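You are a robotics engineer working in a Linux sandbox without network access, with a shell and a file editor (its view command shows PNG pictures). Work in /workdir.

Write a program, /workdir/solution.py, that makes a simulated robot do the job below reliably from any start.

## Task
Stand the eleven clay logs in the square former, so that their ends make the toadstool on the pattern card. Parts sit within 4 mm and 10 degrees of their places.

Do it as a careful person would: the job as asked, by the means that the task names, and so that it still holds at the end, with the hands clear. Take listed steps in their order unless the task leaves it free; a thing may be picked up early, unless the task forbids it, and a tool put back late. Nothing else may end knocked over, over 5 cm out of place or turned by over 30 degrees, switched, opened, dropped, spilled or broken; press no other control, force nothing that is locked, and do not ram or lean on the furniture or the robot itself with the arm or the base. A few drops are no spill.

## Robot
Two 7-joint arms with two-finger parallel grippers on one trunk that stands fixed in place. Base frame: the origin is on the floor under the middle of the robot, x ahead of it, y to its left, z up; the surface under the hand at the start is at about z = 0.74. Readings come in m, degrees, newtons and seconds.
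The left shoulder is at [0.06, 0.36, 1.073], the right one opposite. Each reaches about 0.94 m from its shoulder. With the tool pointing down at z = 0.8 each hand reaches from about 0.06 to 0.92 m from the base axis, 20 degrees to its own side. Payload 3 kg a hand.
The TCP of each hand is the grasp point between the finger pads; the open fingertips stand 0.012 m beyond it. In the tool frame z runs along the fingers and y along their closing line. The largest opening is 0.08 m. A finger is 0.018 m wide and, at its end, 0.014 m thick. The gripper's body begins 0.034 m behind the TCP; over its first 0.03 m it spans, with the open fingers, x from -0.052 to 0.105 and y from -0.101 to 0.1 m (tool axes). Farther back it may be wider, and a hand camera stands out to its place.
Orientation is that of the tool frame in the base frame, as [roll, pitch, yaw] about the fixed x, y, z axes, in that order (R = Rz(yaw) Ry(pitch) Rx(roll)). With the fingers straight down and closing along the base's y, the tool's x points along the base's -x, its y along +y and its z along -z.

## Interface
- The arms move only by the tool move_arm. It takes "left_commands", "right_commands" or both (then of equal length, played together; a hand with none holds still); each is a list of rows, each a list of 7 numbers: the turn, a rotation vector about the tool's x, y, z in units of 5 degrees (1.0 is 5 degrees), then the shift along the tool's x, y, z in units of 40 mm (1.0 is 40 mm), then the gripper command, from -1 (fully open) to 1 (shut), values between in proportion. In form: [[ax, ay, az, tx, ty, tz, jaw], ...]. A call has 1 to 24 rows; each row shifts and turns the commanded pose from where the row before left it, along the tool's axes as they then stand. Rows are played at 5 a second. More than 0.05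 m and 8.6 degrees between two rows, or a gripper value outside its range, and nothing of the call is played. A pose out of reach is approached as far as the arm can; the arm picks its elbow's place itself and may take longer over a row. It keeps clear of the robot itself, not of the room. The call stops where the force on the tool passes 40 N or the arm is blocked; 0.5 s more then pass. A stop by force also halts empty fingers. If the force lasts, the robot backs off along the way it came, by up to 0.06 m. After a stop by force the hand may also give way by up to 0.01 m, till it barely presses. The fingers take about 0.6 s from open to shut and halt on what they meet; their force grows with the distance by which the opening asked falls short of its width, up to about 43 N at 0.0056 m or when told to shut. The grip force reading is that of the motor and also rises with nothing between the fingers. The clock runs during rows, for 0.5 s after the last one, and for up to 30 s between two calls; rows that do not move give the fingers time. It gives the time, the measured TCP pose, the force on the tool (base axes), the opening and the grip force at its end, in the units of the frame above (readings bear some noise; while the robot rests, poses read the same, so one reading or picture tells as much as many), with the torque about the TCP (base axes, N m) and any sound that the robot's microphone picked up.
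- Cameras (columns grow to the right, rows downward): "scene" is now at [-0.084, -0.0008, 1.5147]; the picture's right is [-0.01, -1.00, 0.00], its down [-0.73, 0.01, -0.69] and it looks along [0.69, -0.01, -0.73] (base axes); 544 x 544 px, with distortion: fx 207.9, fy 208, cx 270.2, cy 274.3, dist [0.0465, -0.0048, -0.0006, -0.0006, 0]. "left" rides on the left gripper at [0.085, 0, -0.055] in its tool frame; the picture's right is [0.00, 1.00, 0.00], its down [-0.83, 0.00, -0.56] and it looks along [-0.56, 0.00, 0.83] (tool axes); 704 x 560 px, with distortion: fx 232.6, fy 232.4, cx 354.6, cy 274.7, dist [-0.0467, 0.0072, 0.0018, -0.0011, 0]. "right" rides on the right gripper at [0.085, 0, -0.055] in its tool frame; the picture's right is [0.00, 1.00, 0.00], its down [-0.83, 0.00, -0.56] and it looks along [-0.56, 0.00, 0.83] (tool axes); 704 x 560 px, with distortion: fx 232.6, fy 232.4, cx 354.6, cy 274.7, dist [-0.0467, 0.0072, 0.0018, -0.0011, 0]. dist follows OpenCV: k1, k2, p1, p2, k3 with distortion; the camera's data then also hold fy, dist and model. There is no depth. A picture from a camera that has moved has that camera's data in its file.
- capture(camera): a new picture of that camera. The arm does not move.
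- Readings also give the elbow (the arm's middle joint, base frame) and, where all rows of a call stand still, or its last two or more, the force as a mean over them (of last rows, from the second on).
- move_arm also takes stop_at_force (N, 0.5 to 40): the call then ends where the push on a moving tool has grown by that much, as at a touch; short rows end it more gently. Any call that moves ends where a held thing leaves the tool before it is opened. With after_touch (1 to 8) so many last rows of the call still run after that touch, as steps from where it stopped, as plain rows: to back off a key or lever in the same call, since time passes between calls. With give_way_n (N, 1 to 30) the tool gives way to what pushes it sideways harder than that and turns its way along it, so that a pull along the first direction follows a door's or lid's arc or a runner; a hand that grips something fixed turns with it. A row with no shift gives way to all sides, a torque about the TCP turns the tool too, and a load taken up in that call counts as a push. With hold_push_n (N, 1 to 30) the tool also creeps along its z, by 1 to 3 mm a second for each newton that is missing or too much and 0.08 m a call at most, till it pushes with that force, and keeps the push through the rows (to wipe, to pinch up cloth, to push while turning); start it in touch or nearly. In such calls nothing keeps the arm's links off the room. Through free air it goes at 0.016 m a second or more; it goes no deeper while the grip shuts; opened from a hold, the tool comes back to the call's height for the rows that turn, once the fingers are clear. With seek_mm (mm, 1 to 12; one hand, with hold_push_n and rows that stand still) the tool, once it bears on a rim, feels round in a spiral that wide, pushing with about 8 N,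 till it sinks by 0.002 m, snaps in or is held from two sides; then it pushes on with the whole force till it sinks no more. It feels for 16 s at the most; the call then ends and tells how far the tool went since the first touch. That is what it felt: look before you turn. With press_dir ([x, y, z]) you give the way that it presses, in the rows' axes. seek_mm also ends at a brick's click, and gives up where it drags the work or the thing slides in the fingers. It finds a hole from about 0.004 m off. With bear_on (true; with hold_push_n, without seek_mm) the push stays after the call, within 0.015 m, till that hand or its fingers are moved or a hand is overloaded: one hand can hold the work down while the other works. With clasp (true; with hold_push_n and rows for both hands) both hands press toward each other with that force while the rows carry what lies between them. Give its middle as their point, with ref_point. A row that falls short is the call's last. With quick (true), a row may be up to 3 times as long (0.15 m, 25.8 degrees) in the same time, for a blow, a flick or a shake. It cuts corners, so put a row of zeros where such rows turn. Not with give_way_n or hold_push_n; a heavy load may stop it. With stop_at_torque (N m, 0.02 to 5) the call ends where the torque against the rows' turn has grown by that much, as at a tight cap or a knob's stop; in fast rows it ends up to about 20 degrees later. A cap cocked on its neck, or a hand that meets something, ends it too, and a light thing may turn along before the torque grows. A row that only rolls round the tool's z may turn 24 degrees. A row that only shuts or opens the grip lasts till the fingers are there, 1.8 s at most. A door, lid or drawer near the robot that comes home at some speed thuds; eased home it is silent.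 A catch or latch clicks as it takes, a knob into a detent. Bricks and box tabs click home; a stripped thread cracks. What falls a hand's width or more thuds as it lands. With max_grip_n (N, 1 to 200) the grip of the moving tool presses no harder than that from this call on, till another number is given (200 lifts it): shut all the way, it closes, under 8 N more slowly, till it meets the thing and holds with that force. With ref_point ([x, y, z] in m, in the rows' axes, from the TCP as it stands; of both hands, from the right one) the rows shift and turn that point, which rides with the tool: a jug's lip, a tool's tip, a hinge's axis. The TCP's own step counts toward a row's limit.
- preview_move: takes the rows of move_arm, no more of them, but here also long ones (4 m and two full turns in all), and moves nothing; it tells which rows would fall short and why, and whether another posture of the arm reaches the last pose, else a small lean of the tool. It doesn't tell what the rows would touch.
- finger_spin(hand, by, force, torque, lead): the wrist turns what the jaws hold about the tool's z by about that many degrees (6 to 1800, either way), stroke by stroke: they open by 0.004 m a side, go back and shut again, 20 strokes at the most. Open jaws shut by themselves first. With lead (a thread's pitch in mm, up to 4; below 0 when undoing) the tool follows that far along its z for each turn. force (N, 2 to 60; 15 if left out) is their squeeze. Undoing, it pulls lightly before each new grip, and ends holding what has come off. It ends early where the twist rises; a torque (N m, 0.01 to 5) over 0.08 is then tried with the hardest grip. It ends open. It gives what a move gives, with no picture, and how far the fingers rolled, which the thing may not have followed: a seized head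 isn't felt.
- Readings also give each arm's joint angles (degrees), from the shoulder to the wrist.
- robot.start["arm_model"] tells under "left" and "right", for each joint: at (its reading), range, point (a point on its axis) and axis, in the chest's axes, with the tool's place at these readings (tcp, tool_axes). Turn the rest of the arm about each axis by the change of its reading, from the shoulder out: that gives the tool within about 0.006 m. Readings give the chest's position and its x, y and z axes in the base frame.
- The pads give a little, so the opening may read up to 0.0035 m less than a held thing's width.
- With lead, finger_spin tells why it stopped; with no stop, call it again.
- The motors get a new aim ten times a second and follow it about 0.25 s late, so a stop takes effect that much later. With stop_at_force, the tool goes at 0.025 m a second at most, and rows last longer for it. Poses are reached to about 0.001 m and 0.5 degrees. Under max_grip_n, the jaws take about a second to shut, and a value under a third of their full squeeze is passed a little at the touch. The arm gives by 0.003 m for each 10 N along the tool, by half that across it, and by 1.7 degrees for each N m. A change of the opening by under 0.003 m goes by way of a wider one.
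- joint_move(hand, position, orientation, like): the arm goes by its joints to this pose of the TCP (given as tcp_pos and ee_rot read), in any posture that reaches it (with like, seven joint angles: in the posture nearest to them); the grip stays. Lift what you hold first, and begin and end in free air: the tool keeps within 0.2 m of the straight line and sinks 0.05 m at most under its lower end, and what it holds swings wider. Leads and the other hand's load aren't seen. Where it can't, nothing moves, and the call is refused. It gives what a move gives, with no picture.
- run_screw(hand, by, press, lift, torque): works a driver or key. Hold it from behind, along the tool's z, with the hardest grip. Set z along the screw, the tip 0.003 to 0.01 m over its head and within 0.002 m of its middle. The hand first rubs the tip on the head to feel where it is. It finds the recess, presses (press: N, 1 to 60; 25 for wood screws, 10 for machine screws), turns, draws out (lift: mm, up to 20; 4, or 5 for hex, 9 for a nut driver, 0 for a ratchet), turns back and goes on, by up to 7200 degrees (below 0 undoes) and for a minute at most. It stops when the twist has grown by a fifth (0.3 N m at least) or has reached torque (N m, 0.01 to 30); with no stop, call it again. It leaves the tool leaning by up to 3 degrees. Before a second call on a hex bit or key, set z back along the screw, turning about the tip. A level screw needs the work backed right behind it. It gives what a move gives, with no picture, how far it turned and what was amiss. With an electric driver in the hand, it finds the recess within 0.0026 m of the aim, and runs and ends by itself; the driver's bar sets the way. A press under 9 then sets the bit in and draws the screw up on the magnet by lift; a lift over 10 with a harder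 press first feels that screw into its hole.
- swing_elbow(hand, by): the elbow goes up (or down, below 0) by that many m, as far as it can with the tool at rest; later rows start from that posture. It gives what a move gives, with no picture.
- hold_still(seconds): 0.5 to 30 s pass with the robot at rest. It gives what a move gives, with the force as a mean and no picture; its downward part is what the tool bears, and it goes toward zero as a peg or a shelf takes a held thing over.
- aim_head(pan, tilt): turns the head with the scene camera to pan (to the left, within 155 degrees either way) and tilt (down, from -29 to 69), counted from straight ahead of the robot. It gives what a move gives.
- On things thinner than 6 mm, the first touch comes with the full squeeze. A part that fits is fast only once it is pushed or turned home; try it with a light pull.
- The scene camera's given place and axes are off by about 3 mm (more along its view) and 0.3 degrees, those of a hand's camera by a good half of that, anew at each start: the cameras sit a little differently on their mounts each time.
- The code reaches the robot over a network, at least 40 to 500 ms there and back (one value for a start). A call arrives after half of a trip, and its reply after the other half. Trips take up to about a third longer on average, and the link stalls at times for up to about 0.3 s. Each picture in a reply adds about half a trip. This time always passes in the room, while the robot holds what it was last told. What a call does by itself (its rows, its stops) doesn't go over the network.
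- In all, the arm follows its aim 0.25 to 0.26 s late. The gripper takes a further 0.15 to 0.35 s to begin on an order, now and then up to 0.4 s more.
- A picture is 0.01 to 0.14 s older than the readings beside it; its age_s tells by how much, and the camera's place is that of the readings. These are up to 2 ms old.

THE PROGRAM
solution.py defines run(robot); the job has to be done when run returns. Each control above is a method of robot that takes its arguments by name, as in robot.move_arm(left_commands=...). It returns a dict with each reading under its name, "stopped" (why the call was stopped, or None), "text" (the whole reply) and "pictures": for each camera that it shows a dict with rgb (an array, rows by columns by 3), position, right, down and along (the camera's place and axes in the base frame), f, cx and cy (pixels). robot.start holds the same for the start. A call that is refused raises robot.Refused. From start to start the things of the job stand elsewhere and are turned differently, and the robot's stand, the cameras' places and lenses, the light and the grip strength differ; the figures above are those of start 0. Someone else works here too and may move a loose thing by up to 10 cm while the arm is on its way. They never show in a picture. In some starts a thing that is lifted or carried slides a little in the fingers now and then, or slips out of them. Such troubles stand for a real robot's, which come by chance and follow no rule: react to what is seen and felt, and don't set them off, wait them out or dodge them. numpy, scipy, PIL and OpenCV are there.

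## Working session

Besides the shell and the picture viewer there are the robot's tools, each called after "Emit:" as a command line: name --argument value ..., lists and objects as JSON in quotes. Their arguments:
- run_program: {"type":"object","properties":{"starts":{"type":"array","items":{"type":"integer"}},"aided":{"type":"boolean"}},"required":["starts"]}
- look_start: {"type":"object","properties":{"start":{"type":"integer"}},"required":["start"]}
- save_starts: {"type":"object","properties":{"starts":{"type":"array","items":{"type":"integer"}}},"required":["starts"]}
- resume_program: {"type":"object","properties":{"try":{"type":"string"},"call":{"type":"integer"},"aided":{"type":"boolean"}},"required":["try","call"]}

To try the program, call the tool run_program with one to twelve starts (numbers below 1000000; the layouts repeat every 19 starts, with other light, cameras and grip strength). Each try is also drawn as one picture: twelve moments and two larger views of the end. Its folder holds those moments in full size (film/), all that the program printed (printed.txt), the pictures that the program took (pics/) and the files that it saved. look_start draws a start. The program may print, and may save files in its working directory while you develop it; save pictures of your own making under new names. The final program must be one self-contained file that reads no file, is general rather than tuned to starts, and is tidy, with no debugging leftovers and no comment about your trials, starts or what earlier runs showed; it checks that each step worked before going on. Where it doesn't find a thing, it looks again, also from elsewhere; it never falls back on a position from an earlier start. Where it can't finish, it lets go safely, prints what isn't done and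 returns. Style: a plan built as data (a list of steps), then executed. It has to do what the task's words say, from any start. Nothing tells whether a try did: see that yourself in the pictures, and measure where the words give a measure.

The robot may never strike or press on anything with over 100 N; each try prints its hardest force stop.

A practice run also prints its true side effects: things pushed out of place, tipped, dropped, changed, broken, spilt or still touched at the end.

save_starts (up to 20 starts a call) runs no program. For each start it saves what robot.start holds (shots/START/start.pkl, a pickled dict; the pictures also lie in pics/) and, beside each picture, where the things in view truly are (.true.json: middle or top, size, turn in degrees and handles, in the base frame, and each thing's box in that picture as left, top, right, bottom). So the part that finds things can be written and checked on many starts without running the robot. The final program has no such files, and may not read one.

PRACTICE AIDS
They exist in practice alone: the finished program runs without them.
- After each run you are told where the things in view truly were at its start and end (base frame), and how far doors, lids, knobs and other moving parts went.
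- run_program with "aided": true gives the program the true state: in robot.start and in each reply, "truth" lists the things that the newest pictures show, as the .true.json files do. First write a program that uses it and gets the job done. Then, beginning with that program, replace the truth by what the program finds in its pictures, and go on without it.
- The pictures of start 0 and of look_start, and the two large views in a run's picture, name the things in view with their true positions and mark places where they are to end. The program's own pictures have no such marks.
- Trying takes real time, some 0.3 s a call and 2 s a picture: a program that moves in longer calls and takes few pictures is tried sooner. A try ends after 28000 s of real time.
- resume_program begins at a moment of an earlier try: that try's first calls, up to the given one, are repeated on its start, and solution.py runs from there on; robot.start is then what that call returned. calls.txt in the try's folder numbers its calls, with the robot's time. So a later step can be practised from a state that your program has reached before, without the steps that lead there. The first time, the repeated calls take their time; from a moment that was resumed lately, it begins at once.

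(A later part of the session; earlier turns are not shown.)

Emit:
run_program --starts '[128,129,130,131,132]' --aided true

```text
start 128: the program ran to its end; ended at 915 s after 403 calls; force stops 0; side effects: none; picture: runs/053_start128/film.png
truly, at the start (base frame, m): square cane former middle [0.534, -0.193, 0.756], turned 35.0 degrees; dark green clay log middle [0.646, -0.227, 0.76], turned -66.0 degrees; light green clay log middle [0.746, 0.113, 0.76], turned -129.0 degrees; small blue clay log middle [0.731, -0.072, 0.76], turned 16.0 degrees; cream clay log middle [0.785, -0.088, 0.76], turned 127.0 degrees; large blue clay log middle [0.683, -0.053, 0.76], turned -179.0 degrees; brown clay log middle [0.759, 0.043, 0.76], turned -121.0 degrees; small red clay log middle [0.724, -0.253, 0.76], turned -105.0 degrees; large red clay log middle [0.637, 0.153, 0.76], turned 107.0 degrees; medium red clay log middle [0.83, -0.148, 0.76], turned 29.0 degrees; yellow clay log middle [0.681, -0.145, 0.76], turned 122.0 degrees; curved blue clay log middle [0.831, -0.24, 0.76], turned -121.0 degrees; baking pin middle [0.672, -0.435, 0.818], turned -90.0 degrees; blue garden seat middle [0.649, 0.31, 0.755], turned -102.0 degrees; picket fence middle [0.702, 0.307, 0.755], turned -84.0 degrees; stone well middle [0.587, 0.31, 0.75], turned -90.0 degrees
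truly, at the end (base frame, m): square cane former middle [0.534, -0.193, 0.756], turned 35.0 degrees; dark green clay log middle [0.504, -0.199, 0.77], turned -54.0 degrees; light green clay log middle [0.522, -0.226, 0.77], turned -54.0 degrees; small blue clay log middle [0.515, -0.178, 0.77], turned -55.0 degrees; cream clay log middle [0.52, -0.196, 0.77], turned -54.0 degrees; large blue clay log middle [0.54, -0.212, 0.77], turned -54.0 degrees; brown clay log middle [0.536, -0.191, 0.77], turned -52.0 degrees; small red clay log middle [0.535, -0.161, 0.77], turned -54.0 degrees; large red clay log middle [0.552, -0.179, 0.77], turned -54.0 degrees; medium red clay log middle [0.564, -0.198, 0.77], turned -50.0 degrees; yellow clay log middle [0.681, -0.145, 0.76], turned 122.0 degrees; curved blue clay log middle [0.831, -0.24, 0.76], turned -121.0 degrees; garden base middle [0.632, 0.562, 0.753], turned -90.0 degrees; baking pin middle [0.672, -0.435, 0.818], turned -90.0 degrees; tiny orange toadstool middle [0.482, 0.447, 0.758], turned -90.0 degrees; baking pin middle [0.722, -0.435, 0.818], turned -90.0 degrees
#80 ! dropped small red 1.0 20
#81 small red: the small red log slipped out of the fingers.
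#207 ! dropped large blue 1.0 20
#208 large blue: the large blue log slipped out of the fingers.
#300 ! dropped light green 1.0 20
#301 light green: the light green log slipped out of the fingers.
#403 The toadstool stands in the former.

start 129: the program ran to its end; ended at 553 s after 191 calls; force stops 0; side effects: none; picture: runs/053_start129/film.png
truly, at the start (base frame, m): square cane former middle [0.749, 0.052, 0.756], turned -20.0 degrees; dark green clay log middle [0.547, 0.026, 0.76], turned 176.0 degrees; light green clay log middle [0.679, 0.225, 0.76], turned -22.0 degrees; small blue clay log middle [0.606, 0.186, 0.76], turned -65.0 degrees; cream clay log middle [0.754, -0.073, 0.76], turned -94.0 degrees; large blue clay log middle [0.884, -0.024, 0.76], turned -59.0 degrees; brown clay log middle [0.871, 0.183, 0.76], turned 117.0 degrees; small red clay log middle [0.73, 0.235, 0.76], turned 110.0 degrees; large red clay log middle [0.768, -0.182, 0.76], turned 101.0 degrees; medium red clay log middle [0.815, -0.094, 0.76], turned -40.0 degrees; yellow clay log middle [0.681, -0.093, 0.76], turned -63.0 degrees; curved blue clay log middle [0.771, -0.29, 0.76], turned 143.0 degrees; tiny purple toadstool middle [0.569, 0.362, 0.758], turned -90.0 degrees; tiny yellow toadstool middle [0.582, 0.427, 0.758], turned -90.0 degrees; stone well middle [0.637, 0.36, 0.75], turned -90.0 degrees; orange snail middle [0.646, 0.433, 0.756], turned -70.0 degrees
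truly, at the end (base frame, m): square cane former middle [0.749, 0.052, 0.756], turned -20.0 degrees; dark green clay log middle [0.547, 0.026, 0.76], turned 176.0 degrees; light green clay log middle [0.679, 0.225, 0.76], turned -22.0 degrees; small blue clay log middle [0.737, 0.068, 0.771], turned -84.0 degrees; cream clay log middle [0.728, 0.04, 0.77], turned -89.0 degrees; large blue clay log middle [0.884, -0.024, 0.76], turned -59.0 degrees; brown clay log middle [0.75, 0.053, 0.77], turned -110.0 degrees; small red clay log middle [0.774, 0.07, 0.77], turned -110.0 degrees; large red clay log middle [0.77, 0.046, 0.77], turned -110.0 degrees; medium red clay log middle [0.759, 0.027, 0.77], turned -110.0 degrees; yellow clay log middle [0.681, -0.093, 0.76], turned -63.0 degrees; curved blue clay log middle [0.771, -0.29, 0.76], turned 143.0 degrees; tiny orange toadstool middle [0.532, 0.497, 0.758], turned -90.0 degrees; tiny yellow toadstool middle [0.582, 0.427, 0.758], turned -90.0 degrees; orange snail middle [0.646, 0.433, 0.756], turned -70.0 degrees; garden base middle [0.682, 0.612, 0.753], turned -90.0 degrees
#93 medium red: the medium red log is not as it was.
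#136 ! dropped small blue 0.95 15
#137 small blue: the small blue log slipped out of the fingers.
#154 ! blockers small blue ['brown', 'cream', 'medium red', 'small red', 'large red']
#154 ! blockers cream ['brown', 'large red', 'medium red', 'small blue', 'small red']
#154 have no log astray in the former or hemmed in: no grip reaches the small blue log.
#163 ! blockers small blue ['brown', 'cream', 'medium red', 'small red', 'large red']
#163 ! blockers cream ['brown', 'large red', 'medium red', 'small blue', 'small red']
#163 have no log astray in the former or hemmed in: no grip reaches the small blue log.
#172 ! blockers small blue ['brown', 'cream', 'medium red', 'small red', 'large red']
#172 ! blockers cream ['brown', 'large red', 'medium red', 'small blue', 'small red']
#172 have no log astray in the former or hemmed in: no grip reaches the small blue log.
#181 ! blockers small blue ['brown', 'cream', 'medium red', 'small red', 'large red']
#181 ! blockers cream ['brown', 'large red', 'medium red', 'small blue', 'small red']
#181 have no log astray in the former or hemmed in: no grip reaches the small blue log.
#191 Not done: have no log astray in the former or hemmed in; cream; small blue; large blue; dark green; light green; check the finished picture.

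start 130: the program ran to its end; ended at 417 s after 197 calls; force stops 0; side effects: none; picture: runs/053_start130/film.png
truly, at the start (base frame, m): square cane former middle [0.736, -0.116, 0.756], turned -113.0 degrees; dark green clay log middle [0.846, -0.056, 0.76], turned 75.0 degrees; light green clay log middle [0.675, 0.098, 0.76], turned 133.0 degrees; small blue clay log middle [0.696, 0.032, 0.76], turned -85.0 degrees; cream clay log middle [0.738, 0.154, 0.76], turned -150.0 degrees; large blue clay log middle [0.62, -0.265, 0.76], turned -174.0 degrees; brown clay log middle [0.801, 0.029, 0.76], turned 135.0 degrees; small red clay log middle [0.532, -0.159, 0.76], turned 126.0 degrees; large red clay log middle [0.522, 0.054, 0.76], turned -8.0 degrees; medium red clay log middle [0.738, -0.292, 0.76], turned 15.0 degrees; yellow clay log middle [0.609, -0.041, 0.76], turned -21.0 degrees; curved blue clay log middle [0.739, -0.373, 0.76], turned 52.0 degrees; baking pin middle [0.672, -0.485, 0.818], turned -90.0 degrees; tiny purple toadstool middle [0.519, 0.262, 0.758], turned -90.0 degrees; stone well middle [0.587, 0.26, 0.75], turned -90.0 degrees; baking pin middle [0.722, -0.485, 0.818], turned -90.0 degrees
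truly, at the end (base frame, m): square cane former middle [0.736, -0.116, 0.756], turned -113.0 degrees; dark green clay log middle [0.846, -0.056, 0.76], turned 75.0 degrees; light green clay log middle [0.675, 0.098, 0.76], turned 133.0 degrees; small blue clay log middle [0.696, 0.032, 0.76], turned -85.0 degrees; cream clay log middle [0.724, -0.107, 0.77], turned -112.0 degrees; large blue clay log middle [0.62, -0.265, 0.76], turned -174.0 degrees; brown clay log middle [0.736, -0.117, 0.77], turned -114.0 degrees; small red clay log middle [0.548, -0.344, 0.751], turned -123.0 degrees; large red clay log middle [0.756, -0.124, 0.77], turned -113.0 degrees; medium red clay log middle [0.738, -0.292, 0.76], turned 15.0 degrees; yellow clay log middle [0.609, -0.041, 0.76], turned -21.0 degrees; curved blue clay log middle [0.739, -0.373, 0.76], turned 52.0 degrees; baking pin middle [0.672, -0.485, 0.818], turned -90.0 degrees; baking pin middle [0.722, -0.485, 0.818], turned -90.0 degrees; drilled pin block middle [0.722, -0.485, 0.754], turned -90.0 degrees; baking pin middle [0.772, -0.485, 0.818], turned -90.0 degrees
#104 ! dropped small red 1.0 8
#105 small red: the small red log slipped out of the fingers.
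#156 small red: the right hand did not get out of the way.
#160 have no log in the fingers: the right hand did not get out of the way.
#164 have no log in the fingers: the right hand did not get out of the way.
#168 have no log in the fingers: the right hand did not get out of the way.
#172 have no log in the fingers: the right hand did not get out of the way.
#176 have no log in the fingers: the right hand did not get out of the way.
#180 have no log in the fingers: the right hand did not get out of the way.
#184 have no log in the fingers: the right hand did not get out of the way.
#188 have no log in the fingers: the right hand did not get out of the way.
#193 take the hands clear: the right hand did not get out of the way.
#195 take the hands clear: the right hand did not get out of the way.
#197 take the hands clear: the right hand did not get out of the way.
#197 Not done: know where every log is; small red; medium red; small blue; large blue; dark green; light green; check the finished picture; take the hands clear.

start 131: the program ran to its end; ended at 1215 s after 564 calls; force stops 0; side effects: none; picture: runs/053_start131/film.png
truly, at the start (base frame, m): square cane former middle [0.569, 0.004, 0.756], turned -169.0 degrees; dark green clay log middle [0.677, -0.123, 0.76], turned 88.0 degrees; light green clay log middle [0.759, 0.01, 0.76], turned 142.0 degrees; small blue clay log middle [0.741, 0.159, 0.76], turned 176.0 degrees; cream clay log middle [0.454, -0.096, 0.76], turned 41.0 degrees; large blue clay log middle [0.784, -0.149, 0.76], turned -130.0 degrees; brown clay log middle [0.533, 0.101, 0.76], turned -5.0 degrees; small red clay log middle [0.698, 0.215, 0.76], turned -140.0 degrees; large red clay log middle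 [0.81, 0.106, 0.76], turned 30.0 degrees; medium red clay log middle [0.589, -0.152, 0.76], turned 150.0 degrees; yellow clay log middle [0.671, 0.001, 0.76], turned 38.0 degrees; curved blue clay log middle [0.635, 0.139, 0.76], turned -99.0 degrees; tiny purple toadstool middle [0.519, 0.312, 0.758], turned -90.0 degrees; stone well middle [0.587, 0.31, 0.75], turned -90.0 degrees; tiny yellow toadstool middle [0.532, 0.377, 0.758], turned -90.0 degrees; blue garden seat middle [0.649, 0.31, 0.755], turned -102.0 degrees
truly, at the end (base frame, m): square cane former middle [0.569, 0.004, 0.756], turned -169.0 degrees; dark green clay log middle [0.54, 0.012, 0.77], turned -78.0 degrees; light green clay log middle [0.544, -0.021, 0.77], turned -80.0 degrees; small blue clay log middle [0.558, 0.025, 0.77], turned -78.0 degrees; cream clay log middle [0.556, 0.006, 0.77], turned -78.0 degrees; large blue clay log middle [0.567, -0.018, 0.77], turned -81.0 degrees; brown clay log middle [0.571, 0.005, 0.77], turned -79.0 degrees; small red clay log middle [0.583, 0.034, 0.77], turned -79.0 degrees; large red clay log middle [0.591, 0.01, 0.77], turned -79.0 degrees; medium red clay log middle [0.593, -0.013, 0.77], turned -78.0 degrees; yellow clay log middle [0.716, -0.003, 0.741], turned 100.0 degrees; curved blue clay log middle [0.635, 0.139, 0.76], turned -99.0 degrees; garden base middle [0.632, 0.562, 0.753], turned -90.0 degrees; baking pin middle [0.672, -0.435, 0.818], turned -90.0 degrees; tiny orange toadstool middle [0.482, 0.447, 0.758], turned -90.0 degrees; baking pin middle [0.722, -0.435, 0.818], turned -90.0 degrees
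#105 ! dropped medium red 0.95 15
#106 medium red: the medium red log slipped out of the fingers.
#139 ! ends yellow lean 0 true tilt 0
#247 small blue: the yellow log is not as it was.
#262 ! ends yellow lean 0 true tilt 0
#270 ! dropped small blue 0.6 15
#272 small blue: the small blue log slipped out of the fingers.
#350 ! ends small blue lean 0 true tilt 0
#392 dark green: the yellow log is not as it was.
#407 ! ends yellow lean 0 true tilt 0
#439 ! dropped light green 0.6 15
#441 light green: the light green log slipped out of the fingers.
#521 light green: the light green log met the rim.
#564 The toadstool stands in the former.

start 132: the program ran to its end; ended at 1279 s after 459 calls; force stops 0; side effects: none; picture: runs/053_start132/film.png
truly, at the start (base frame, m): square cane former middle [0.762, -0.265, 0.756], turned 95.0 degrees; dark green clay log middle [0.676, 0.162, 0.76], turned -154.0 degrees; light green clay log middle [0.52, -0.093, 0.76], turned -10.0 degrees; small blue clay log middle [0.789, 0.067, 0.76], turned -117.0 degrees; cream clay log middle [0.837, 0.154, 0.76], turned 130.0 degrees; large blue clay log middle [0.635, -0.003, 0.76], turned -54.0 degrees; brown clay log middle [0.753, 0.19, 0.76], turned 94.0 degrees; small red clay log middle [0.75, -0.12, 0.76], turned -35.0 degrees; large red clay log middle [0.562, 0.001, 0.76], turned 22.0 degrees; medium red clay log middle [0.61, 0.066, 0.76], turned 60.0 degrees; yellow clay log middle [0.707, -0.007, 0.76], turned 116.0 degrees; curved blue clay log middle [0.602, -0.145, 0.76], turned 23.0 degrees; tiny purple toadstool middle [0.519, 0.312, 0.758], turned -90.0 degrees; stone well middle [0.587, 0.31, 0.75], turned -90.0 degrees; tiny yellow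 toadstool middle [0.532, 0.377, 0.758], turned -90.0 degrees; blue garden seat middle [0.649, 0.31, 0.755], turned -102.0 degrees
truly, at the end (base frame, m): square cane former middle [0.762, -0.265, 0.756], turned 95.0 degrees; dark green clay log middle [0.676, 0.162, 0.76], turned -154.0 degrees; light green clay log middle [0.52, -0.093, 0.76], turned -10.0 degrees; small blue clay log middle [0.789, 0.067, 0.76], turned -117.0 degrees; cream clay log middle [0.621, -0.261, 0.749], turned -86.0 degrees; large blue clay log middle [0.635, -0.003, 0.76], turned -54.0 degrees; brown clay log middle [0.76, -0.268, 0.77], turned -96.0 degrees; small red clay log middle [0.687, -0.139, 0.76], turned -90.0 degrees; large red clay log middle [0.56, -0.321, 0.76], turned -90.0 degrees; medium red clay log middle [0.792, -0.344, 0.747], turned -174.0 degrees; yellow clay log middle [0.706, -0.007, 0.76], turned 119.0 degrees; curved blue clay log middle [0.602, -0.145, 0.76], turned 23.0 degrees; garden base middle [0.632, 0.562, 0.753], turned -90.0 degrees; baking pin middle [0.672, -0.435, 0.818], turned -90.0 degrees; tiny orange toadstool middle [0.482, 0.447, 0.758], turned -90.0 degrees; baking pin middle [0.722, -0.435, 0.818], turned -90.0 degrees
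#111 ! dropped small red 1.0 20
#112 small red: the small red log slipped out of the fingers.
#196 small red: the small red log slipped out of the fingers.
#264 ! dropped medium red 1.0 8
#266 medium red: the medium red log slipped out of the fingers.
#285 medium red: the medium red log is hemmed in.
#285 ! draw medium red [ 0.791 -0.317  0.76 ] [ 0.774 -0.355  0.76 ]
#384 ! blockers large red ['small red', 'brown']
#410 ! blockers medium red []
#410 have no log astray in the former or hemmed in: no grip reaches the medium red log.
#421 ! blockers medium red []
#421 have no log astray in the former or hemmed in: no grip reaches the medium red log.
#433 ! blockers medium red []
#433 have no log astray in the former or hemmed in: no grip reaches the medium red log.
#445 ! blockers medium red []
#445 have no log astray in the former or hemmed in: no grip reaches the medium red log.
#459 Not done: have no log astray in the former or hemmed in; large red; cream; small red; medium red; small blue; large blue; dark green; light green; check the finished picture.
```

```bash
cd /workdir; ls; ls dev | head -150 | tr '\n' ' '; wc -l src/*.py; cat dev/build.sh; cat dev/drop.sh
```

```text
dev
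pics
runs
shots
solution.py
src
start0
v
base.py build.sh c2.pkl c3.pkl calib2.py calib3.py calib4.py calib_shapes.py cam.py card.py chk.py chk2.py colours.py data.py drop.sh e1.py e10.py e11.py e12.py e13.py e14.py e15.py e16.py e17.py e18.py e19.py e2.py e20.py e21.py e22.py e23.py e24.py e25.py e26.py e27.py e28.py e28b.py e29.py e3.py e30.py e31.py e32.py e4.py e40.py e41.py e42.py e43.py e44.py e45.py e46.py e47.py e48.py e49.py e5.py e50.py e51.py e52.py e6.py e60.py e61.py e62.py e63.py e64.py e65.py e66.py e67.py e68.py e69.py e7.py e70.py e71.py e72.py e73.py e74.py e75.py e76.py e77.py e78.py e8.py e9.py ed.py ends.txt final.py final_a.py final_b.py final_c.py final_d.py final_e.py grips.py lib.py mont.py moved.py old ov.py replay.py room0.pkl room1.pkl room10.pkl room11.pkl room12.pkl room13.pkl room14.pkl room15.pkl room16.pkl room17.pkl room18.pkl room2.pkl room3.pkl room4.pkl room5.pkl room6.pkl room7.pkl room8.pkl room9.pkl show.py t_calib.py t_drop.py t_end.py t_grip.py t_log.py t_out.py t_shape.py t_survey.py t_touch.py t_track.py t_x1.py unused.py    79 src/10_head.py
  290 src/20_geom.py
  188 src/30_view.py
   66 src/35_fit.py
  226 src/40_find.py
  119 src/50_arm.py
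  276 src/60_plan.py
  308 src/70_job.py
  422 src/80_work.py
 1974 total
#!/bin/bash
cd /workdir; cat src/*.py > dev/lib.py
if [ -n "$1" ]; then cat dev/lib.py $1 > solution.py; else cp dev/lib.py solution.py; fi
#!/bin/bash
# usage: drop.sh PLACE_ONLY N_DROPS SHARES [SKIP]
cd /workdir; cat dev/t_log.py dev/t_drop.py > /tmp/t.py
echo "PLACE_ONLY,N_DROPS,SHARES,SKIP=$1,$2,$3,${4:-0}" >> /tmp/t.py
[ "$1" -lt 11 ] && echo "Job.inspect=lambda job: setattr(job,'approved',True)" >> /tmp/t.py
dev/build.sh /tmp/t.py
```

```bash
cd /workdir; cat src/50_arm.py
```

```text
# ---------------------------------------------------------------- the arms

WRIST_BACK, WRIST_ASIDE, WRIST_RADIUS, FOREARM_KINK = 0.207, 0.088, 0.065, 12 * DEG
ELBOW_UP = [0, 10, 0, 120, 0, 50, 0]


def tool_pose(position, heading=0.0, pitch=0.0):
    """Fingers down. At heading 0 the camera is on the robot's side and looks ahead; pitch swings the fingers ahead."""
    return pose_of(turn(UP * heading) @ np.diag([-1.0, 1.0, -1.0]) @ turn((0, -pitch, 0)), position)


class Arm:
    def __init__(self, robot, hand):
        self.robot, self.hand, self.side = robot, hand, 1 if hand == "left" else -1
        model = robot.start["arm_model"][hand]
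        self.shoulder, elbow, wrist = np.array(model["point"])[[0, 3, 4]] + robot.start["chest position"]
        self.upper, self.fore = np.linalg.norm(elbow - self.shoulder), np.linalg.norm(wrist - elbow)
        self.bend_range, self.roll_range = np.radians(model["range"][5:])
        self.read(robot.start)
        self.aim, self.asked_opening = self.pose, MAX_OPENING
        self.mount = Mount(inverse(self.pose) @ camera_pose(robot.start["pictures"][hand]))

    def read(self, reply):
        def value(name):
            return reply[f"{self.hand}_{name}"]
        self.pose = pose_of(Rotation.from_euler("xyz", value("ee_rot"), degrees=True).as_matrix(), value("tcp_pos"))
        self.opening, self.stopped = value("grip_width"), reply["stopped"]
        self.twist = np.abs(value("joint angles")[:5:2]).max() * DEG

    def wrist(self, pose):
        """Where the wrist's joint is when the tool has this pose."""
        towards = (self.shoulder - pose[:3, 3]) @ pose[:3, :3] * (1, 1, 0)
        return apply(pose, unit(towards) * WRIST_ASIDE - UP * WRIST_BACK)

    def strain(self, pose):
        """How awkward the pose is for this arm: 0 if easy, infinite if out of reach."""
        x, y, z = (pose[:3, 3] - self.shoulder) @ pose[:3, :3] - (0, 0, WRIST_BACK)
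        aside = math.hypot(x, y) - WRIST_ASIDE
        span, longest = math.hypot(aside, z), self.upper + self.fore
        roll = abs(wrap(-self.side * math.atan2(y, -x) - self.roll_range.mean())) - np.ptp(self.roll_range) / 2
        across = -self.side * pose[1, 3]
        if not 0.25 < span < longest - 5 * MM or roll > 8 * DEG or across > 0.25:
            return math.inf
        fold = math.acos((self.fore ** 2 + span ** 2 - self.upper ** 2) / (2 * self.fore * span))
        if math.atan2(aside, z) - fold - FOREARM_KINK < self.bend_range[0] + 6 * DEG:
            return math.inf
        return max(span - longest + 0.035, 0) / 0.015 + max(roll + 20 * DEG, 0) / (12 * DEG) + max(across, 0) / 0.15

    def heading(self, pose):
        """The hand's heading, counted so that turning from one to another never passes the wrist's stop."""
        x, y, _ = pose[:3, 3] - WRIST_BACK * pose[:3, 2] - self.shoulder
        middle = math.atan2(y, x) + self.side * self.roll_range.mean()
        return middle + wrap(math.atan2(-pose[0, 1], pose[1, 1]) - middle)

    def course(self, start, poses, step, sweep=8 * DEG):
        """Poses one row apart, along straight lines from the start through the given ones."""
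        course = [start]
        for end in poses:
            start = course[-1]
            swing = self.heading(end) - self.heading(start)
            swing = wrap(swing) if abs(wrap(swing)) < 15 * DEG else swing
            shift, tip = difference(start, pose_of(turn(-UP * swing) @ end[:3, :3], end[:3, 3]))
            count = math.ceil(max(np.linalg.norm(shift) / step, (abs(swing) + np.linalg.norm(tip)) / sweep) - 1e-6)
            course += [pose_of(turn(UP * swing * share) @ turn(tip * share) @ start[:3, :3], start[:3, 3] + shift * share)
                       for share in np.arange(1, count + 1) / max(count, 1)]
        return course

    def rows(self, course):
        jaw = np.clip(1 - 2 * self.asked_opening / MAX_OPENING, -1, 1)
        steps = (difference(np.eye(4), inverse(a) @ b) for a, b in zip(course, course[1:]))
        return [[float(value) for value in (*(rotation / (5 * DEG)), *(shift / (40 * MM)), jaw)] for shift, rotation in steps]

    def play(self, course, **options):
        rows = self.rows(course)
        for first in range(0, len(rows), 24):
            self.read(self.robot.move_arm(**{f"{self.hand}_commands": rows[first:first + 24]}, **options))
            if self.stopped:
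                break

    def can_follow(self, poses):
        rows = self.rows(self.course(self.aim, poses, math.inf, 50 * DEG))[:24]
        try:
            return "fall short" not in self.robot.preview_move(**{f"{self.hand}_commands": rows})["text"]
        except self.robot.Refused:
            return True

    def move(self, *poses, step=40 * MM, rest=1, **options):
        """Go through the poses, then rest for so many rows. Tells whether the last pose was reached."""
        goal = poses[-1]
        self.play(self.course(self.aim, poses, step) + [goal] * rest, **options)
        if not self.stopped and apart(self.pose, goal, 6 * MM, 3 * DEG):
            self.play([goal] * 6)
        reached = not self.stopped and not apart(self.pose, goal, 6 * MM, 3 * DEG)
        # A part of what is left over is the joints' lag, which the next move takes up; the rest is drift.
        drift = 1 if not reached else 0.5 if "stop_at_force" in options else 0.25
        self.aim = nudged(goal, drift * np.concatenate(difference(goal, self.pose)))
        return reached

    def settle(self, pose, within, **options):
        """Take up the little by which the joints fall short of the pose."""
        return all(self.move(pose, **options) for _ in range(2) if apart(self.pose, pose, within, 0.8 * DEG))

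    def untwist(self):
        """Bring the elbow back on top with the tool where it is, so that the rolling joints are far from their stops."""
        orientation = Rotation.from_matrix(self.aim[:3, :3]).as_euler("xyz", degrees=True)
        with suppress(self.robot.Refused):
            self.read(self.robot.joint_move(hand=self.hand, position=self.aim[:3, 3].tolist(),
                                            orientation=orientation.tolist(), like=ELBOW_UP))
            self.aim = self.pose

    def set_opening(self, opening, **options):
        self.asked_opening = min(opening, MAX_OPENING)
        self.play([self.aim] * 2, **options)

    def look(self):
        picture = self.robot.capture(camera=self.hand)["pictures"][self.hand]
        return View(picture, self.pose, self.mount, self.opening)
```

```bash
cd /workdir; cat src/80_work.py
```

```text
# ---------------------------------------------------------------- handling the logs

SQUEEZE = 20
UPRIGHT = np.eye(4)


def alike(one, other):
    return one.arm is other.arm and not apart(one.tool, other.tool, 6 * MM, 10 * DEG)


class Job(Bench):
    def __init__(self, robot):
        super().__init__(robot)
        self.holds = {name: for_arms(upright_holds(shape), self.arms) for name, shape in SHAPES.items()}
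        self.turning = cache(lambda name: Turning(SHAPES[name], self.arms))
        self.tried = {name: [] for name in SHAPES}
        self.entries, self.pushes = Counter(), Counter()
        self.shift = None
        self.approved = False

    # Choosing

    def room_to_pick(self, name):
        return self.room(without=name if stands(self.logs[name]) else None)

    def costs(self, name, pose, room):
        """What each hold costs on the log at this pose. One that has been tried on it before costs more."""
        return cache(lambda hold: cost_at(hold, pose, room)[0] + 0.7 * sum(alike(hold, other) for other in self.tried[name]) ** 2)

    def picking(self, name):
        return self.costs(name, self.logs[name].pose, self.room_to_pick(name))

    def placing(self, name):
        cost = self.costs(name, self.home(name, height=FLOOR + 8 * MM), Room(self.furniture, [self.former]))
        return lambda hold: cost(hold) + 15 * (not hold.firm)

    def route(self, name):
        """The cost of the best way for a standing log into the former, its hold there, and whether that can pick it too."""
        holds, picking, placing = [(hold.cost, hold) for hold in self.holds[name]], self.picking(name), self.placing(name)
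        placed, hold = cheapest(holds, placing)
        relayed = RELAY_COST + cheapest(holds, picking)[0] + placed
        cost, direct = cheapest(holds, lambda hold: picking(hold) + placing(hold), relayed)
        return (cost, direct, True) if cost < relayed else (relayed, hold, False)

    def choose_facing(self):
        """The former is square, so the picture may face any of its sides: take the one that suits the arms."""
        start, options = self.former.pose, []
        for yaw in angles(360, 90):
            self.former.pose = start @ flat_pose(0, 0, 0, yaw)
            cost = sum(min(self.route(name)[0], 60) for name, log in self.logs.items() if stands(log))
            options.append((cost - 3 * self.former.pose[0, 1], self.former.pose))
        self.former.pose, self.facing_chosen = cheapest(options)[1], True

    def shifts(self, name, then=()):
        """The moves on the table that can be made with the log as it stands or lies, each with its cost."""
        log = self.logs[name]
        if stands(log):
            return [(hold.cost, Shift(hold, UPRIGHT, UPRIGHT, then)) for hold in self.holds[name]]
        return [*self.turning(name).shifts(log.pose), *rough_shifts(log, self.former, self.arms)]

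    def blockers(self, name):
        """The few logs that keep the hand from a good hold on this one, then those that are packed in with any of them."""
        def blocking(shift):
            return [other for other, room in rooms.items() if cost_at(shift.hold, log.pose, room)[0] == math.inf]

        def cost(shift):
            alone = cost_at(shift.hold, log.pose, bare)[0]
            return alone + RELAY_COST * len(blocking(shift)) if alone < math.inf else alone

        log = self.logs[name]
        bare = Room(self.furniture, [self.former] + [log] * (not stands(log)))
        rooms = {other: Room(self.furniture[:0], [thing]) for other, thing in self.logs.items() if other != name}
        shift = cheapest(self.shifts(name), cost)[1]
        few, inside = blocking(shift) if shift else [], self.in_former()
        packed = any(other in inside for other in (name, *few))
        return few + [other for other in reversed(inside) if packed and other not in (name, *few)]

    def free_spot(self, shift, start, room, away=(0, 0)):
        """A free place on the table where the hold can put the log down and a following one can take it up."""
        def way(spot):
            step, rotation = np.linalg.norm(difference(start, spot @ shift.put), axis=1)
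            return shift.hold.arm.strain(spot @ shift.put @ shift.hold.tool) + 5 * step + 0.2 * rotation

        def use(spot):
            onward = cheapest([(hold.cost, hold) for hold in shift.then], lambda hold: cost_at(hold, spot @ shift.rest, room)[0])
            return (onward[0] if shift.then else 0) + cost_at(shift.hold, spot @ shift.put, room)[0]

        places = itertools.product(np.arange(0.46, 0.73, 0.025), self.card.pose[1, 3] + np.arange(-0.18, 0.19, 0.03))
        spots = [flat_pose(*place, TABLE, yaw) for place in places
                 if np.linalg.norm(room.points[:, :2] - place, axis=1).min() > 0.06 and math.dist(place, away) > 0.16
                 for yaw in angles(360, 30)]
        return cheapest(((way(spot), spot) for spot in spots), use)[1]

    def entry(self, shape, gap):
        """The least offset from its place at which a log passes the logs in the former by this gap."""
        skins = [apply(self.logs[name].pose, SHAPES[name].skin) for name in self.in_former()]
        points = np.vstack([np.zeros(3), *skins])
        offsets = [level(angle)[:2] * radius * MM for radius in range(17) for angle in angles(360, 15)]
        return min(offsets, key=lambda offset: 0.1 * np.linalg.norm(offset)
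                   - min(shape.gaps(self.home(shape.name, offset), points).min(), gap))

    # Taking and letting go

    def pick(self, name, shift):
        hold, arm, log = shift.hold, shift.hold.arm, self.logs[name]
        tool, self.approved = log.pose @ hold.tool, False
        self.use(arm)
        arm.asked_opening = cost_at(hold, log.pose, self.room_to_pick(name))[1]
        hover = max(25 * MM, TABLE + LOG_TOPS + 8 * MM - tool[2, 3] + hand_depth(-tool[2, :3], arm.asked_opening))
        self.tried[name].append(hold)
        self.travel(arm, raised(tool, hover))
        self.review([arm.look()], closely=name)
        if self.lost:
            raise Trouble(f"the {next(iter(self.lost))} log is not as it was")
        log = self.logs[name]
        tool = log.pose @ hold.tool
        if self.room_to_pick(name).clearance(arm, tool, arm.asked_opening) < 0.5 * MM:
            raise Trouble(f"the fingers have no room at the {name} log")
        if arm.move(raised(tool, hover - 13 * MM), tool, stop_at_force=5):
            arm.settle(tool, 1 * MM, stop_at_force=5)
        if apart(arm.pose, tool, 3 * MM, 3 * DEG):
            self.back_off(arm, name, f"the fingers met something at the {name} log")
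        miss = difference(hold.tool, inverse(log.pose) @ arm.pose)[0] @ hold.tool[:3, :3]
        opening = arm.asked_opening
        arm.set_opening(0, max_grip_n=SQUEEZE)
        if not max(hold.width - 3.2 * MM if hold.firm else hold.width / 2, NOTHING) < arm.opening < hold.width + 2.5 * MM:
            arm.set_opening(opening)
            self.back_off(arm, name, f"the {name} log is not as wide in the fingers as it should be")
        del self.logs[name]
        self.hemmed_in.discard(name)
        self.pushes[name] = 0
        self.held = Thing(log.shape, shifted(inverse(hold.tool), -miss * (1, 0, 1)), held=True)
        self.holder, self.shift = arm, shift

    def back_off(self, arm, name, why):
        arm.move(raised(arm.aim, 40 * MM))
        self.forget(name)
        raise Trouble(why)

    def let_go(self, resting):
        """Open the fingers a little, lift the hand off the log, and see how it stands."""
        arm, name = self.holder, self.held.shape.name
        arm.set_opening(arm.opening + 7 * MM)
        self.logs[name], self.held = Thing(SHAPES[name], resting), None
        if self.shift.hold not in self.holds[name]:
            arm.move(raised(arm.aim, 50 * MM))
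            return self.forget(name)
        arm.move(raised(arm.aim, 20 * MM), rest=0)
        arm.asked_opening = MAX_OPENING
        arm.move(raised(arm.aim, 15 * MM), rest=4)
        return self.review([arm.look()], closely=name)

    def put_down(self, spot):
        arm, put = self.holder, spot @ self.shift.put
        self.travel(arm, raised(put, LOG_TOPS) @ inverse(self.held.pose))
        self.check_held(arm.look())
        tool = put @ inverse(self.held.pose)
        if self.move(arm, raised(tool, 4 * MM), stop_at_force=4):
            self.move(arm, raised(tool, -3 * MM), step=1 * MM, stop_at_force=2)
        elif arm.pose[2, 3] > tool[2, 3] + 10 * MM:
            self.furniture = np.vstack([self.furniture, spot[:3, 3]])
            raise Trouble("something is in the way on the table")
        self.let_go(spot @ self.shift.rest)

    def put_aside(self):
        spot = self.free_spot(self.shift, self.holder.pose @ self.held.pose, self.room())
        if spot is None:
            raise Trouble("there is no free place on the table")
        self.put_down(spot)

    def let_down(self):
        """The last resort: lower the log where the hand is, and let go when it touches."""
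        arm = self.holder
        self.move(arm, raised(arm.aim, TABLE - arm.aim[2, 3]), stop_at_force=4)
        self.let_go(arm.pose @ self.held.pose)

    def move_on_table(self, name, then=(), away=(0, 0)):
        """Take a log and put it down in a free place, a step nearer to standing. Tells whether there was a way."""
        log, picking, room, shifts = self.logs[name], self.picking(name), self.room(without=name), self.shifts(name, then)
        for _ in range(12):
            shift = cheapest(shifts, lambda shift: picking(shift.hold))[1]
            if not shift:
                break
            hold, spot = shift.hold, self.free_spot(shift, log.pose, room, away)
            if spot is not None:
                take, put = log.pose @ hold.tool, spot @ shift.put @ hold.tool
                self.use(hold.arm)
                if hold.arm.can_follow(free_way(hold.arm, hold.arm.aim, take, room) + free_way(hold.arm, take, put, room)):
                    self.pick(name, shift)
                    self.put_down(spot)
                    return True
            shifts = [(cost, other) for cost, other in shifts if not alike(other.hold, hold)]
        return False

    # With shut fingertips

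    def poise(self, name, arm, pose):
        self.pushes[name] += 1
        self.use(arm)
        arm.asked_opening, self.approved = 0, False
        self.travel(arm, pose)

    def draw(self, name, hold, goal):
        """Press on the top of a log and draw it along to the goal."""
        arm, log = hold.arm, self.logs[name]
        tool, end = log.pose @ hold.tool, goal @ hold.tool
        self.poise(name, arm, raised(tool, 15 * MM))
        arm.move(raised(tool, end[2, 3] - tool[2, 3] - 4 * MM), step=1.5 * MM, stop_at_force=10)
        arm.move(shifted(arm.aim, (end - tool)[:3, 3] * (1, 1, 0)), step=1.5 * MM, hold_push_n=6, stop_at_force=16)
        arm.move(raised(arm.aim, RIM))
        log.pose = goal
        self.forget(name)

    def draw_lying(self, name, goal):
        """Tells whether there was a way."""
        log, room = self.logs[name], self.room(without=name)
        hold = cheapest(touches(log, self.arms), lambda hold: cost_along(hold, np.linspace(log.pose, goal, 8), room))[1]
        if hold:
            self.draw(name, hold, goal)
        return bool(hold)

    def draw_out(self, name):
        """Draw a lying log along to where a hold has room for it. Tells whether there was a way."""
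        def leeway(pose):
            return min(log.shape.gaps(pose, room.points).min(), FORMER.gaps(self.former.pose, apply(pose, log.shape.skin)).min())

        def cost(pose):
            return cheapest(shifts, lambda shift: cost_at(shift.hold, pose, room)[0])[0] + 50 * pose[0, 3]

        log, room, shifts, goals = self.logs[name], self.room(without=name), self.shifts(name), []
        least = min(leeway(log.pose), 0) - 1 * MM
        for angle in yaw_of(self.former.pose) + angles(360, 30):
            track = (shifted(log.pose, level(angle) * along * MM) for along in range(3, 91, 3))
            track = list(itertools.takewhile(lambda pose: leeway(pose) > least, track))
            goals += [(cost(goal), goal) for goal in track[3:-1:10] + track[-1:]]
        return any(self.draw_lying(name, goal) for cost, goal in sorted(goals, key=lambda pair: pair[0]) if cost < math.inf)

    def tip_up(self, name):
        """Shove a log that lies alone in the former against a wall, and raise its other end till it stands.

        If it leans or leaves no room for that, or did not rise twice, draw it along instead. Tells whether there was a way.
        """
        log, room = self.logs[name], self.room(without=name)
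        axis, again = log.pose[:3, 2], self.pushes[name] % 3 == 2
        to_foot = min((level(yaw_of(self.former.pose) + side) for side in angles(360, 90)), key=lambda way: way @ axis)
        shove = cheapest((30 * (way @ axis > 0) + cost_along(hold, poses, room), (hold.arm, way, *poses))
                         for way in (to_foot, -to_foot) for hold, poses in shoves(log, self.former, way, self.arms))[1]
        if not shove or abs(axis[2]) > 0.1 or again:
            spot = self.former.pose[:3, 3] + to_foot * (19 * MM if (axis[2] > -0.1) != again else -19 * MM)
            return self.draw_lying(name, shifted(log.pose, (spot - middle_of(log)) * (1, 1, 0)))
        arm, way, start, end = shove
        first, last = -way * (LOG_HEIGHT - 2.5 * MM), UP * (LOG_HEIGHT - 2 * MM) - way * (top_of(log)[2] - TABLE - FLOOR - 8 * MM)
        self.poise(name, arm, raised(start, RIM))
        if arm.move(start, step=2 * MM, stop_at_force=5):
            arm.move(end, step=1.5 * MM, stop_at_force=5)
            pivot = shifted(arm.aim, way * LOG_HEIGHT)
            arc = [shifted(pivot, first * math.cos(angle) + last * math.sin(angle)) for angle in angles(91, 15)]
            arm.move(*arc, step=1.5 * MM, stop_at_force=18)
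        arm.move(raised(arm.aim, RIM))
        self.forget(name)
        return True

    def make_room(self, name):
        """Push about a log that no hold reaches, or move away one that is in the way. Tells whether there was a way."""
        log, push = self.logs[name], self.tip_up if self.in_former() == [name] else self.draw_out
        return (not stands(log) and self.pushes[name] < 9 and push(name)
                or any(self.move_on_table(other, away=log.pose[:2, 3]) for other in self.blockers(name)))

    # In the former

    def set_in(self):
        """Lower the held log past its neighbours' tops well clear of them, slide it inward, and lower it past the rim."""
        arm, shape, name = self.holder, self.held.shape, self.held.shape.name
        setbacks = min(self.entries[name], 2)
        self.entries[name] += 1
        entry = self.entry(shape, (5 + setbacks) * MM)
        corners, wall = shape.outline + shape.home, INNER - (1.2 + 0.3 * setbacks) * MM
        off_walls = (wall - corners.max(0)).clip(max=0) - (wall + corners.min(0)).clip(max=0)

        def tool(offset, height):
            return self.home(name, offset, height) @ inverse(self.held.pose)

        def look():
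            view = arm.look()
            straight = self.check_held(view)
            self.check_former([view])
            if self.held.score < FOUND or (not straight and setbacks < 2):
                raise Trouble(f"the {name} log has moved in the fingers")

        def lower(what, *poses, **options):
            if not self.move(arm, *poses, stop_at_force=3, **options):
                for other in self.in_former()[-1:]:
                    self.forget(other)
                raise Trouble(f"the {name} log met {what}")

        self.travel(arm, tool(entry, LOG_TOPS + 8 * MM))
        look()
        lower("something above the rim", tool(entry, LOG_TOPS + 3 * MM), tool(entry, RIM + 4 * MM),
              tool(off_walls, RIM + 4 * MM), step=3 * MM, rest=3)
        look()
        lower("the rim", tool(off_walls, RIM + 3 * MM))
        arm.settle(tool(off_walls, RIM + 3 * MM), 0.7 * MM, stop_at_force=3)
        lower("the rim", tool(off_walls, RIM - 4 * MM), step=1.2 * MM, rest=0)
        room = self.room()
        height = next((height for height in np.arange(FLOOR - 0.5 * MM, RIM - 8 * MM, 0.5 * MM)
                       if all(room.clearance(arm, tool((0, 0), height), arm.opening + gap) > 1 * MM for gap in (0, 7 * MM))),
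                      RIM - 8 * MM)
        seat = tool((0, 0), height)
        self.move(arm, tool((0, 0), RIM - 8 * MM), seat, step=2 * MM, stop_at_force=3)
        if arm.pose[2, 3] > seat[2, 3] + 2.5 * MM:
            self.move(arm, seat, step=1.5 * MM, stop_at_force=8)
        self.let_go(self.home(name))
        if not self.near_home(name, 2.5 * MM, 6 * DEG) or self.logs[name].score < 0.75:
            self.forget(name)

    def press_home(self, name):
        pose, room = raised(self.logs[name].pose, 10 * MM), self.room()
        holds = [(hold.cost, replace(hold, tool=raised(hold.tool, GRIP_DEPTH), width=0)) for hold in self.holds[name]]
        hold = cheapest(holds, lambda hold: cost_at(hold, pose, room)[0])[1]
        if not hold:
            raise Trouble(f"no hand reaches the top of the {name} log")
        self.draw(name, hold, self.home(name))

    # The steps of the plan

    def free_strays(self):
        strays = sorted(self.strays(), key=lambda name: -middle_of(self.logs[name])[2])
        if self.near_home(strays[0], RIM - FLOOR - 4 * MM, 12 * DEG) and self.pushes[strays[0]] < 2:
            self.press_home(strays[0])
        elif not any(map(self.move_on_table, strays)) and not any(map(self.make_room, strays)):
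            self.forget(strays[0])
            raise Trouble(f"no grip reaches the {strays[0]} log")

    def advance(self, name):
        """Put the log into the former if one hold can do it, or else make the next move on the way there."""
        _, hold, direct = self.route(name) if stands(self.logs[name]) else (0, None, False)
        if direct:
            self.pick(name, Shift(hold, UPRIGHT, UPRIGHT, [hold]))
            self.set_in()
        elif stands(self.logs[name]) and not hold:
            raise Trouble(f"no hand reaches the place of the {name} log")
        elif not self.move_on_table(name, [hold] if hold else []):
            self.hemmed_in.add(name)
            raise Trouble(f"the {name} log is hemmed in")

    def inspect(self):
        """Measure the whole picture from several sides, and press home a log that is out by much."""
        self.look_at(self.former.pose[:2, 3])
        if self.lost or self.strays():
            return
        miss, worst = max((math.dist(self.home(name)[:3, 3], log.pose[:3, 3]) * (self.pushes[name] < 2), name)
                          for name, log in self.logs.items())
        if miss > 2.7 * MM:
            return self.press_home(worst)
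        off = [name for name in SHAPES if not self.near_home(name, 4 * MM, 10 * DEG)]
        if off:
            raise Trouble("out of place: " + ", ".join(off))
        self.approved = True

    def withdraw(self):
        for arm in [self.busy] if self.busy else self.arms:
            self.open_unless_holding(arm)
            self.park(arm)
        self.busy = None


# ---------------------------------------------------------------- the plan

# From the middle outward, so that each log has an open side to come in from.
ORDER = ["brown", "large red", "cream", "small red", "medium red", "small blue", "large blue",
         "dark green", "light green", "yellow", "curved blue"]


@dataclass(frozen=True)
class Step:
    aim: str
    done: Callable
    act: Callable
    tries: int


def make_plan(job):
    return [
        Step("have no log in the fingers", lambda: not job.held, job.put_aside, 4),
        Step("find the card and the former", lambda: job.former is not None, job.survey, 4),
        Step("know where every log is", lambda: not job.lost, job.find_lost, 3),
        Step("choose the side that the picture faces", lambda: job.facing_chosen, job.choose_facing, 1),
        Step("have no log astray in the former or hemmed in", lambda: not job.strays(), job.free_strays, 4),
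        *(Step(f"stand the {name} log in its place", partial(job.in_cell, name), partial(job.advance, name), 9)
          for name in ORDER),
        Step("check the finished picture", lambda: job.approved, job.inspect, 2),
        Step("take the hands clear", lambda: job.busy is None, job.withdraw, 3),
    ]


def execute(plan, refused, most_acts=150):
    """Work on the first step that is not done, so that what gets undone is done again, till a step has failed too often."""
    failures = Counter()
    for _ in range(most_acts):
        step = next((step for step in plan if not step.done()), None)
        if step is None or failures[step] == step.tries:
            break
        try:
            step.act()
        except (Trouble, refused) as trouble:
            failures[step] += 1
            print(f"Trying to {step.aim}: {trouble}.")
        else:
            if step.done():
                failures[step] = 0


def run(robot):
    job = Job(robot)
    plan = make_plan(job)
    execute(plan, robot.Refused)
    for step in (plan[0], replace(plan[0], act=job.let_down), plan[-1]):
        execute([step], robot.Refused)
    undone = [step.aim for step in plan if not step.done()]
    print("Not done: " + "; ".join(undone) + "." if undone else "The toadstool stands in the former.")
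```

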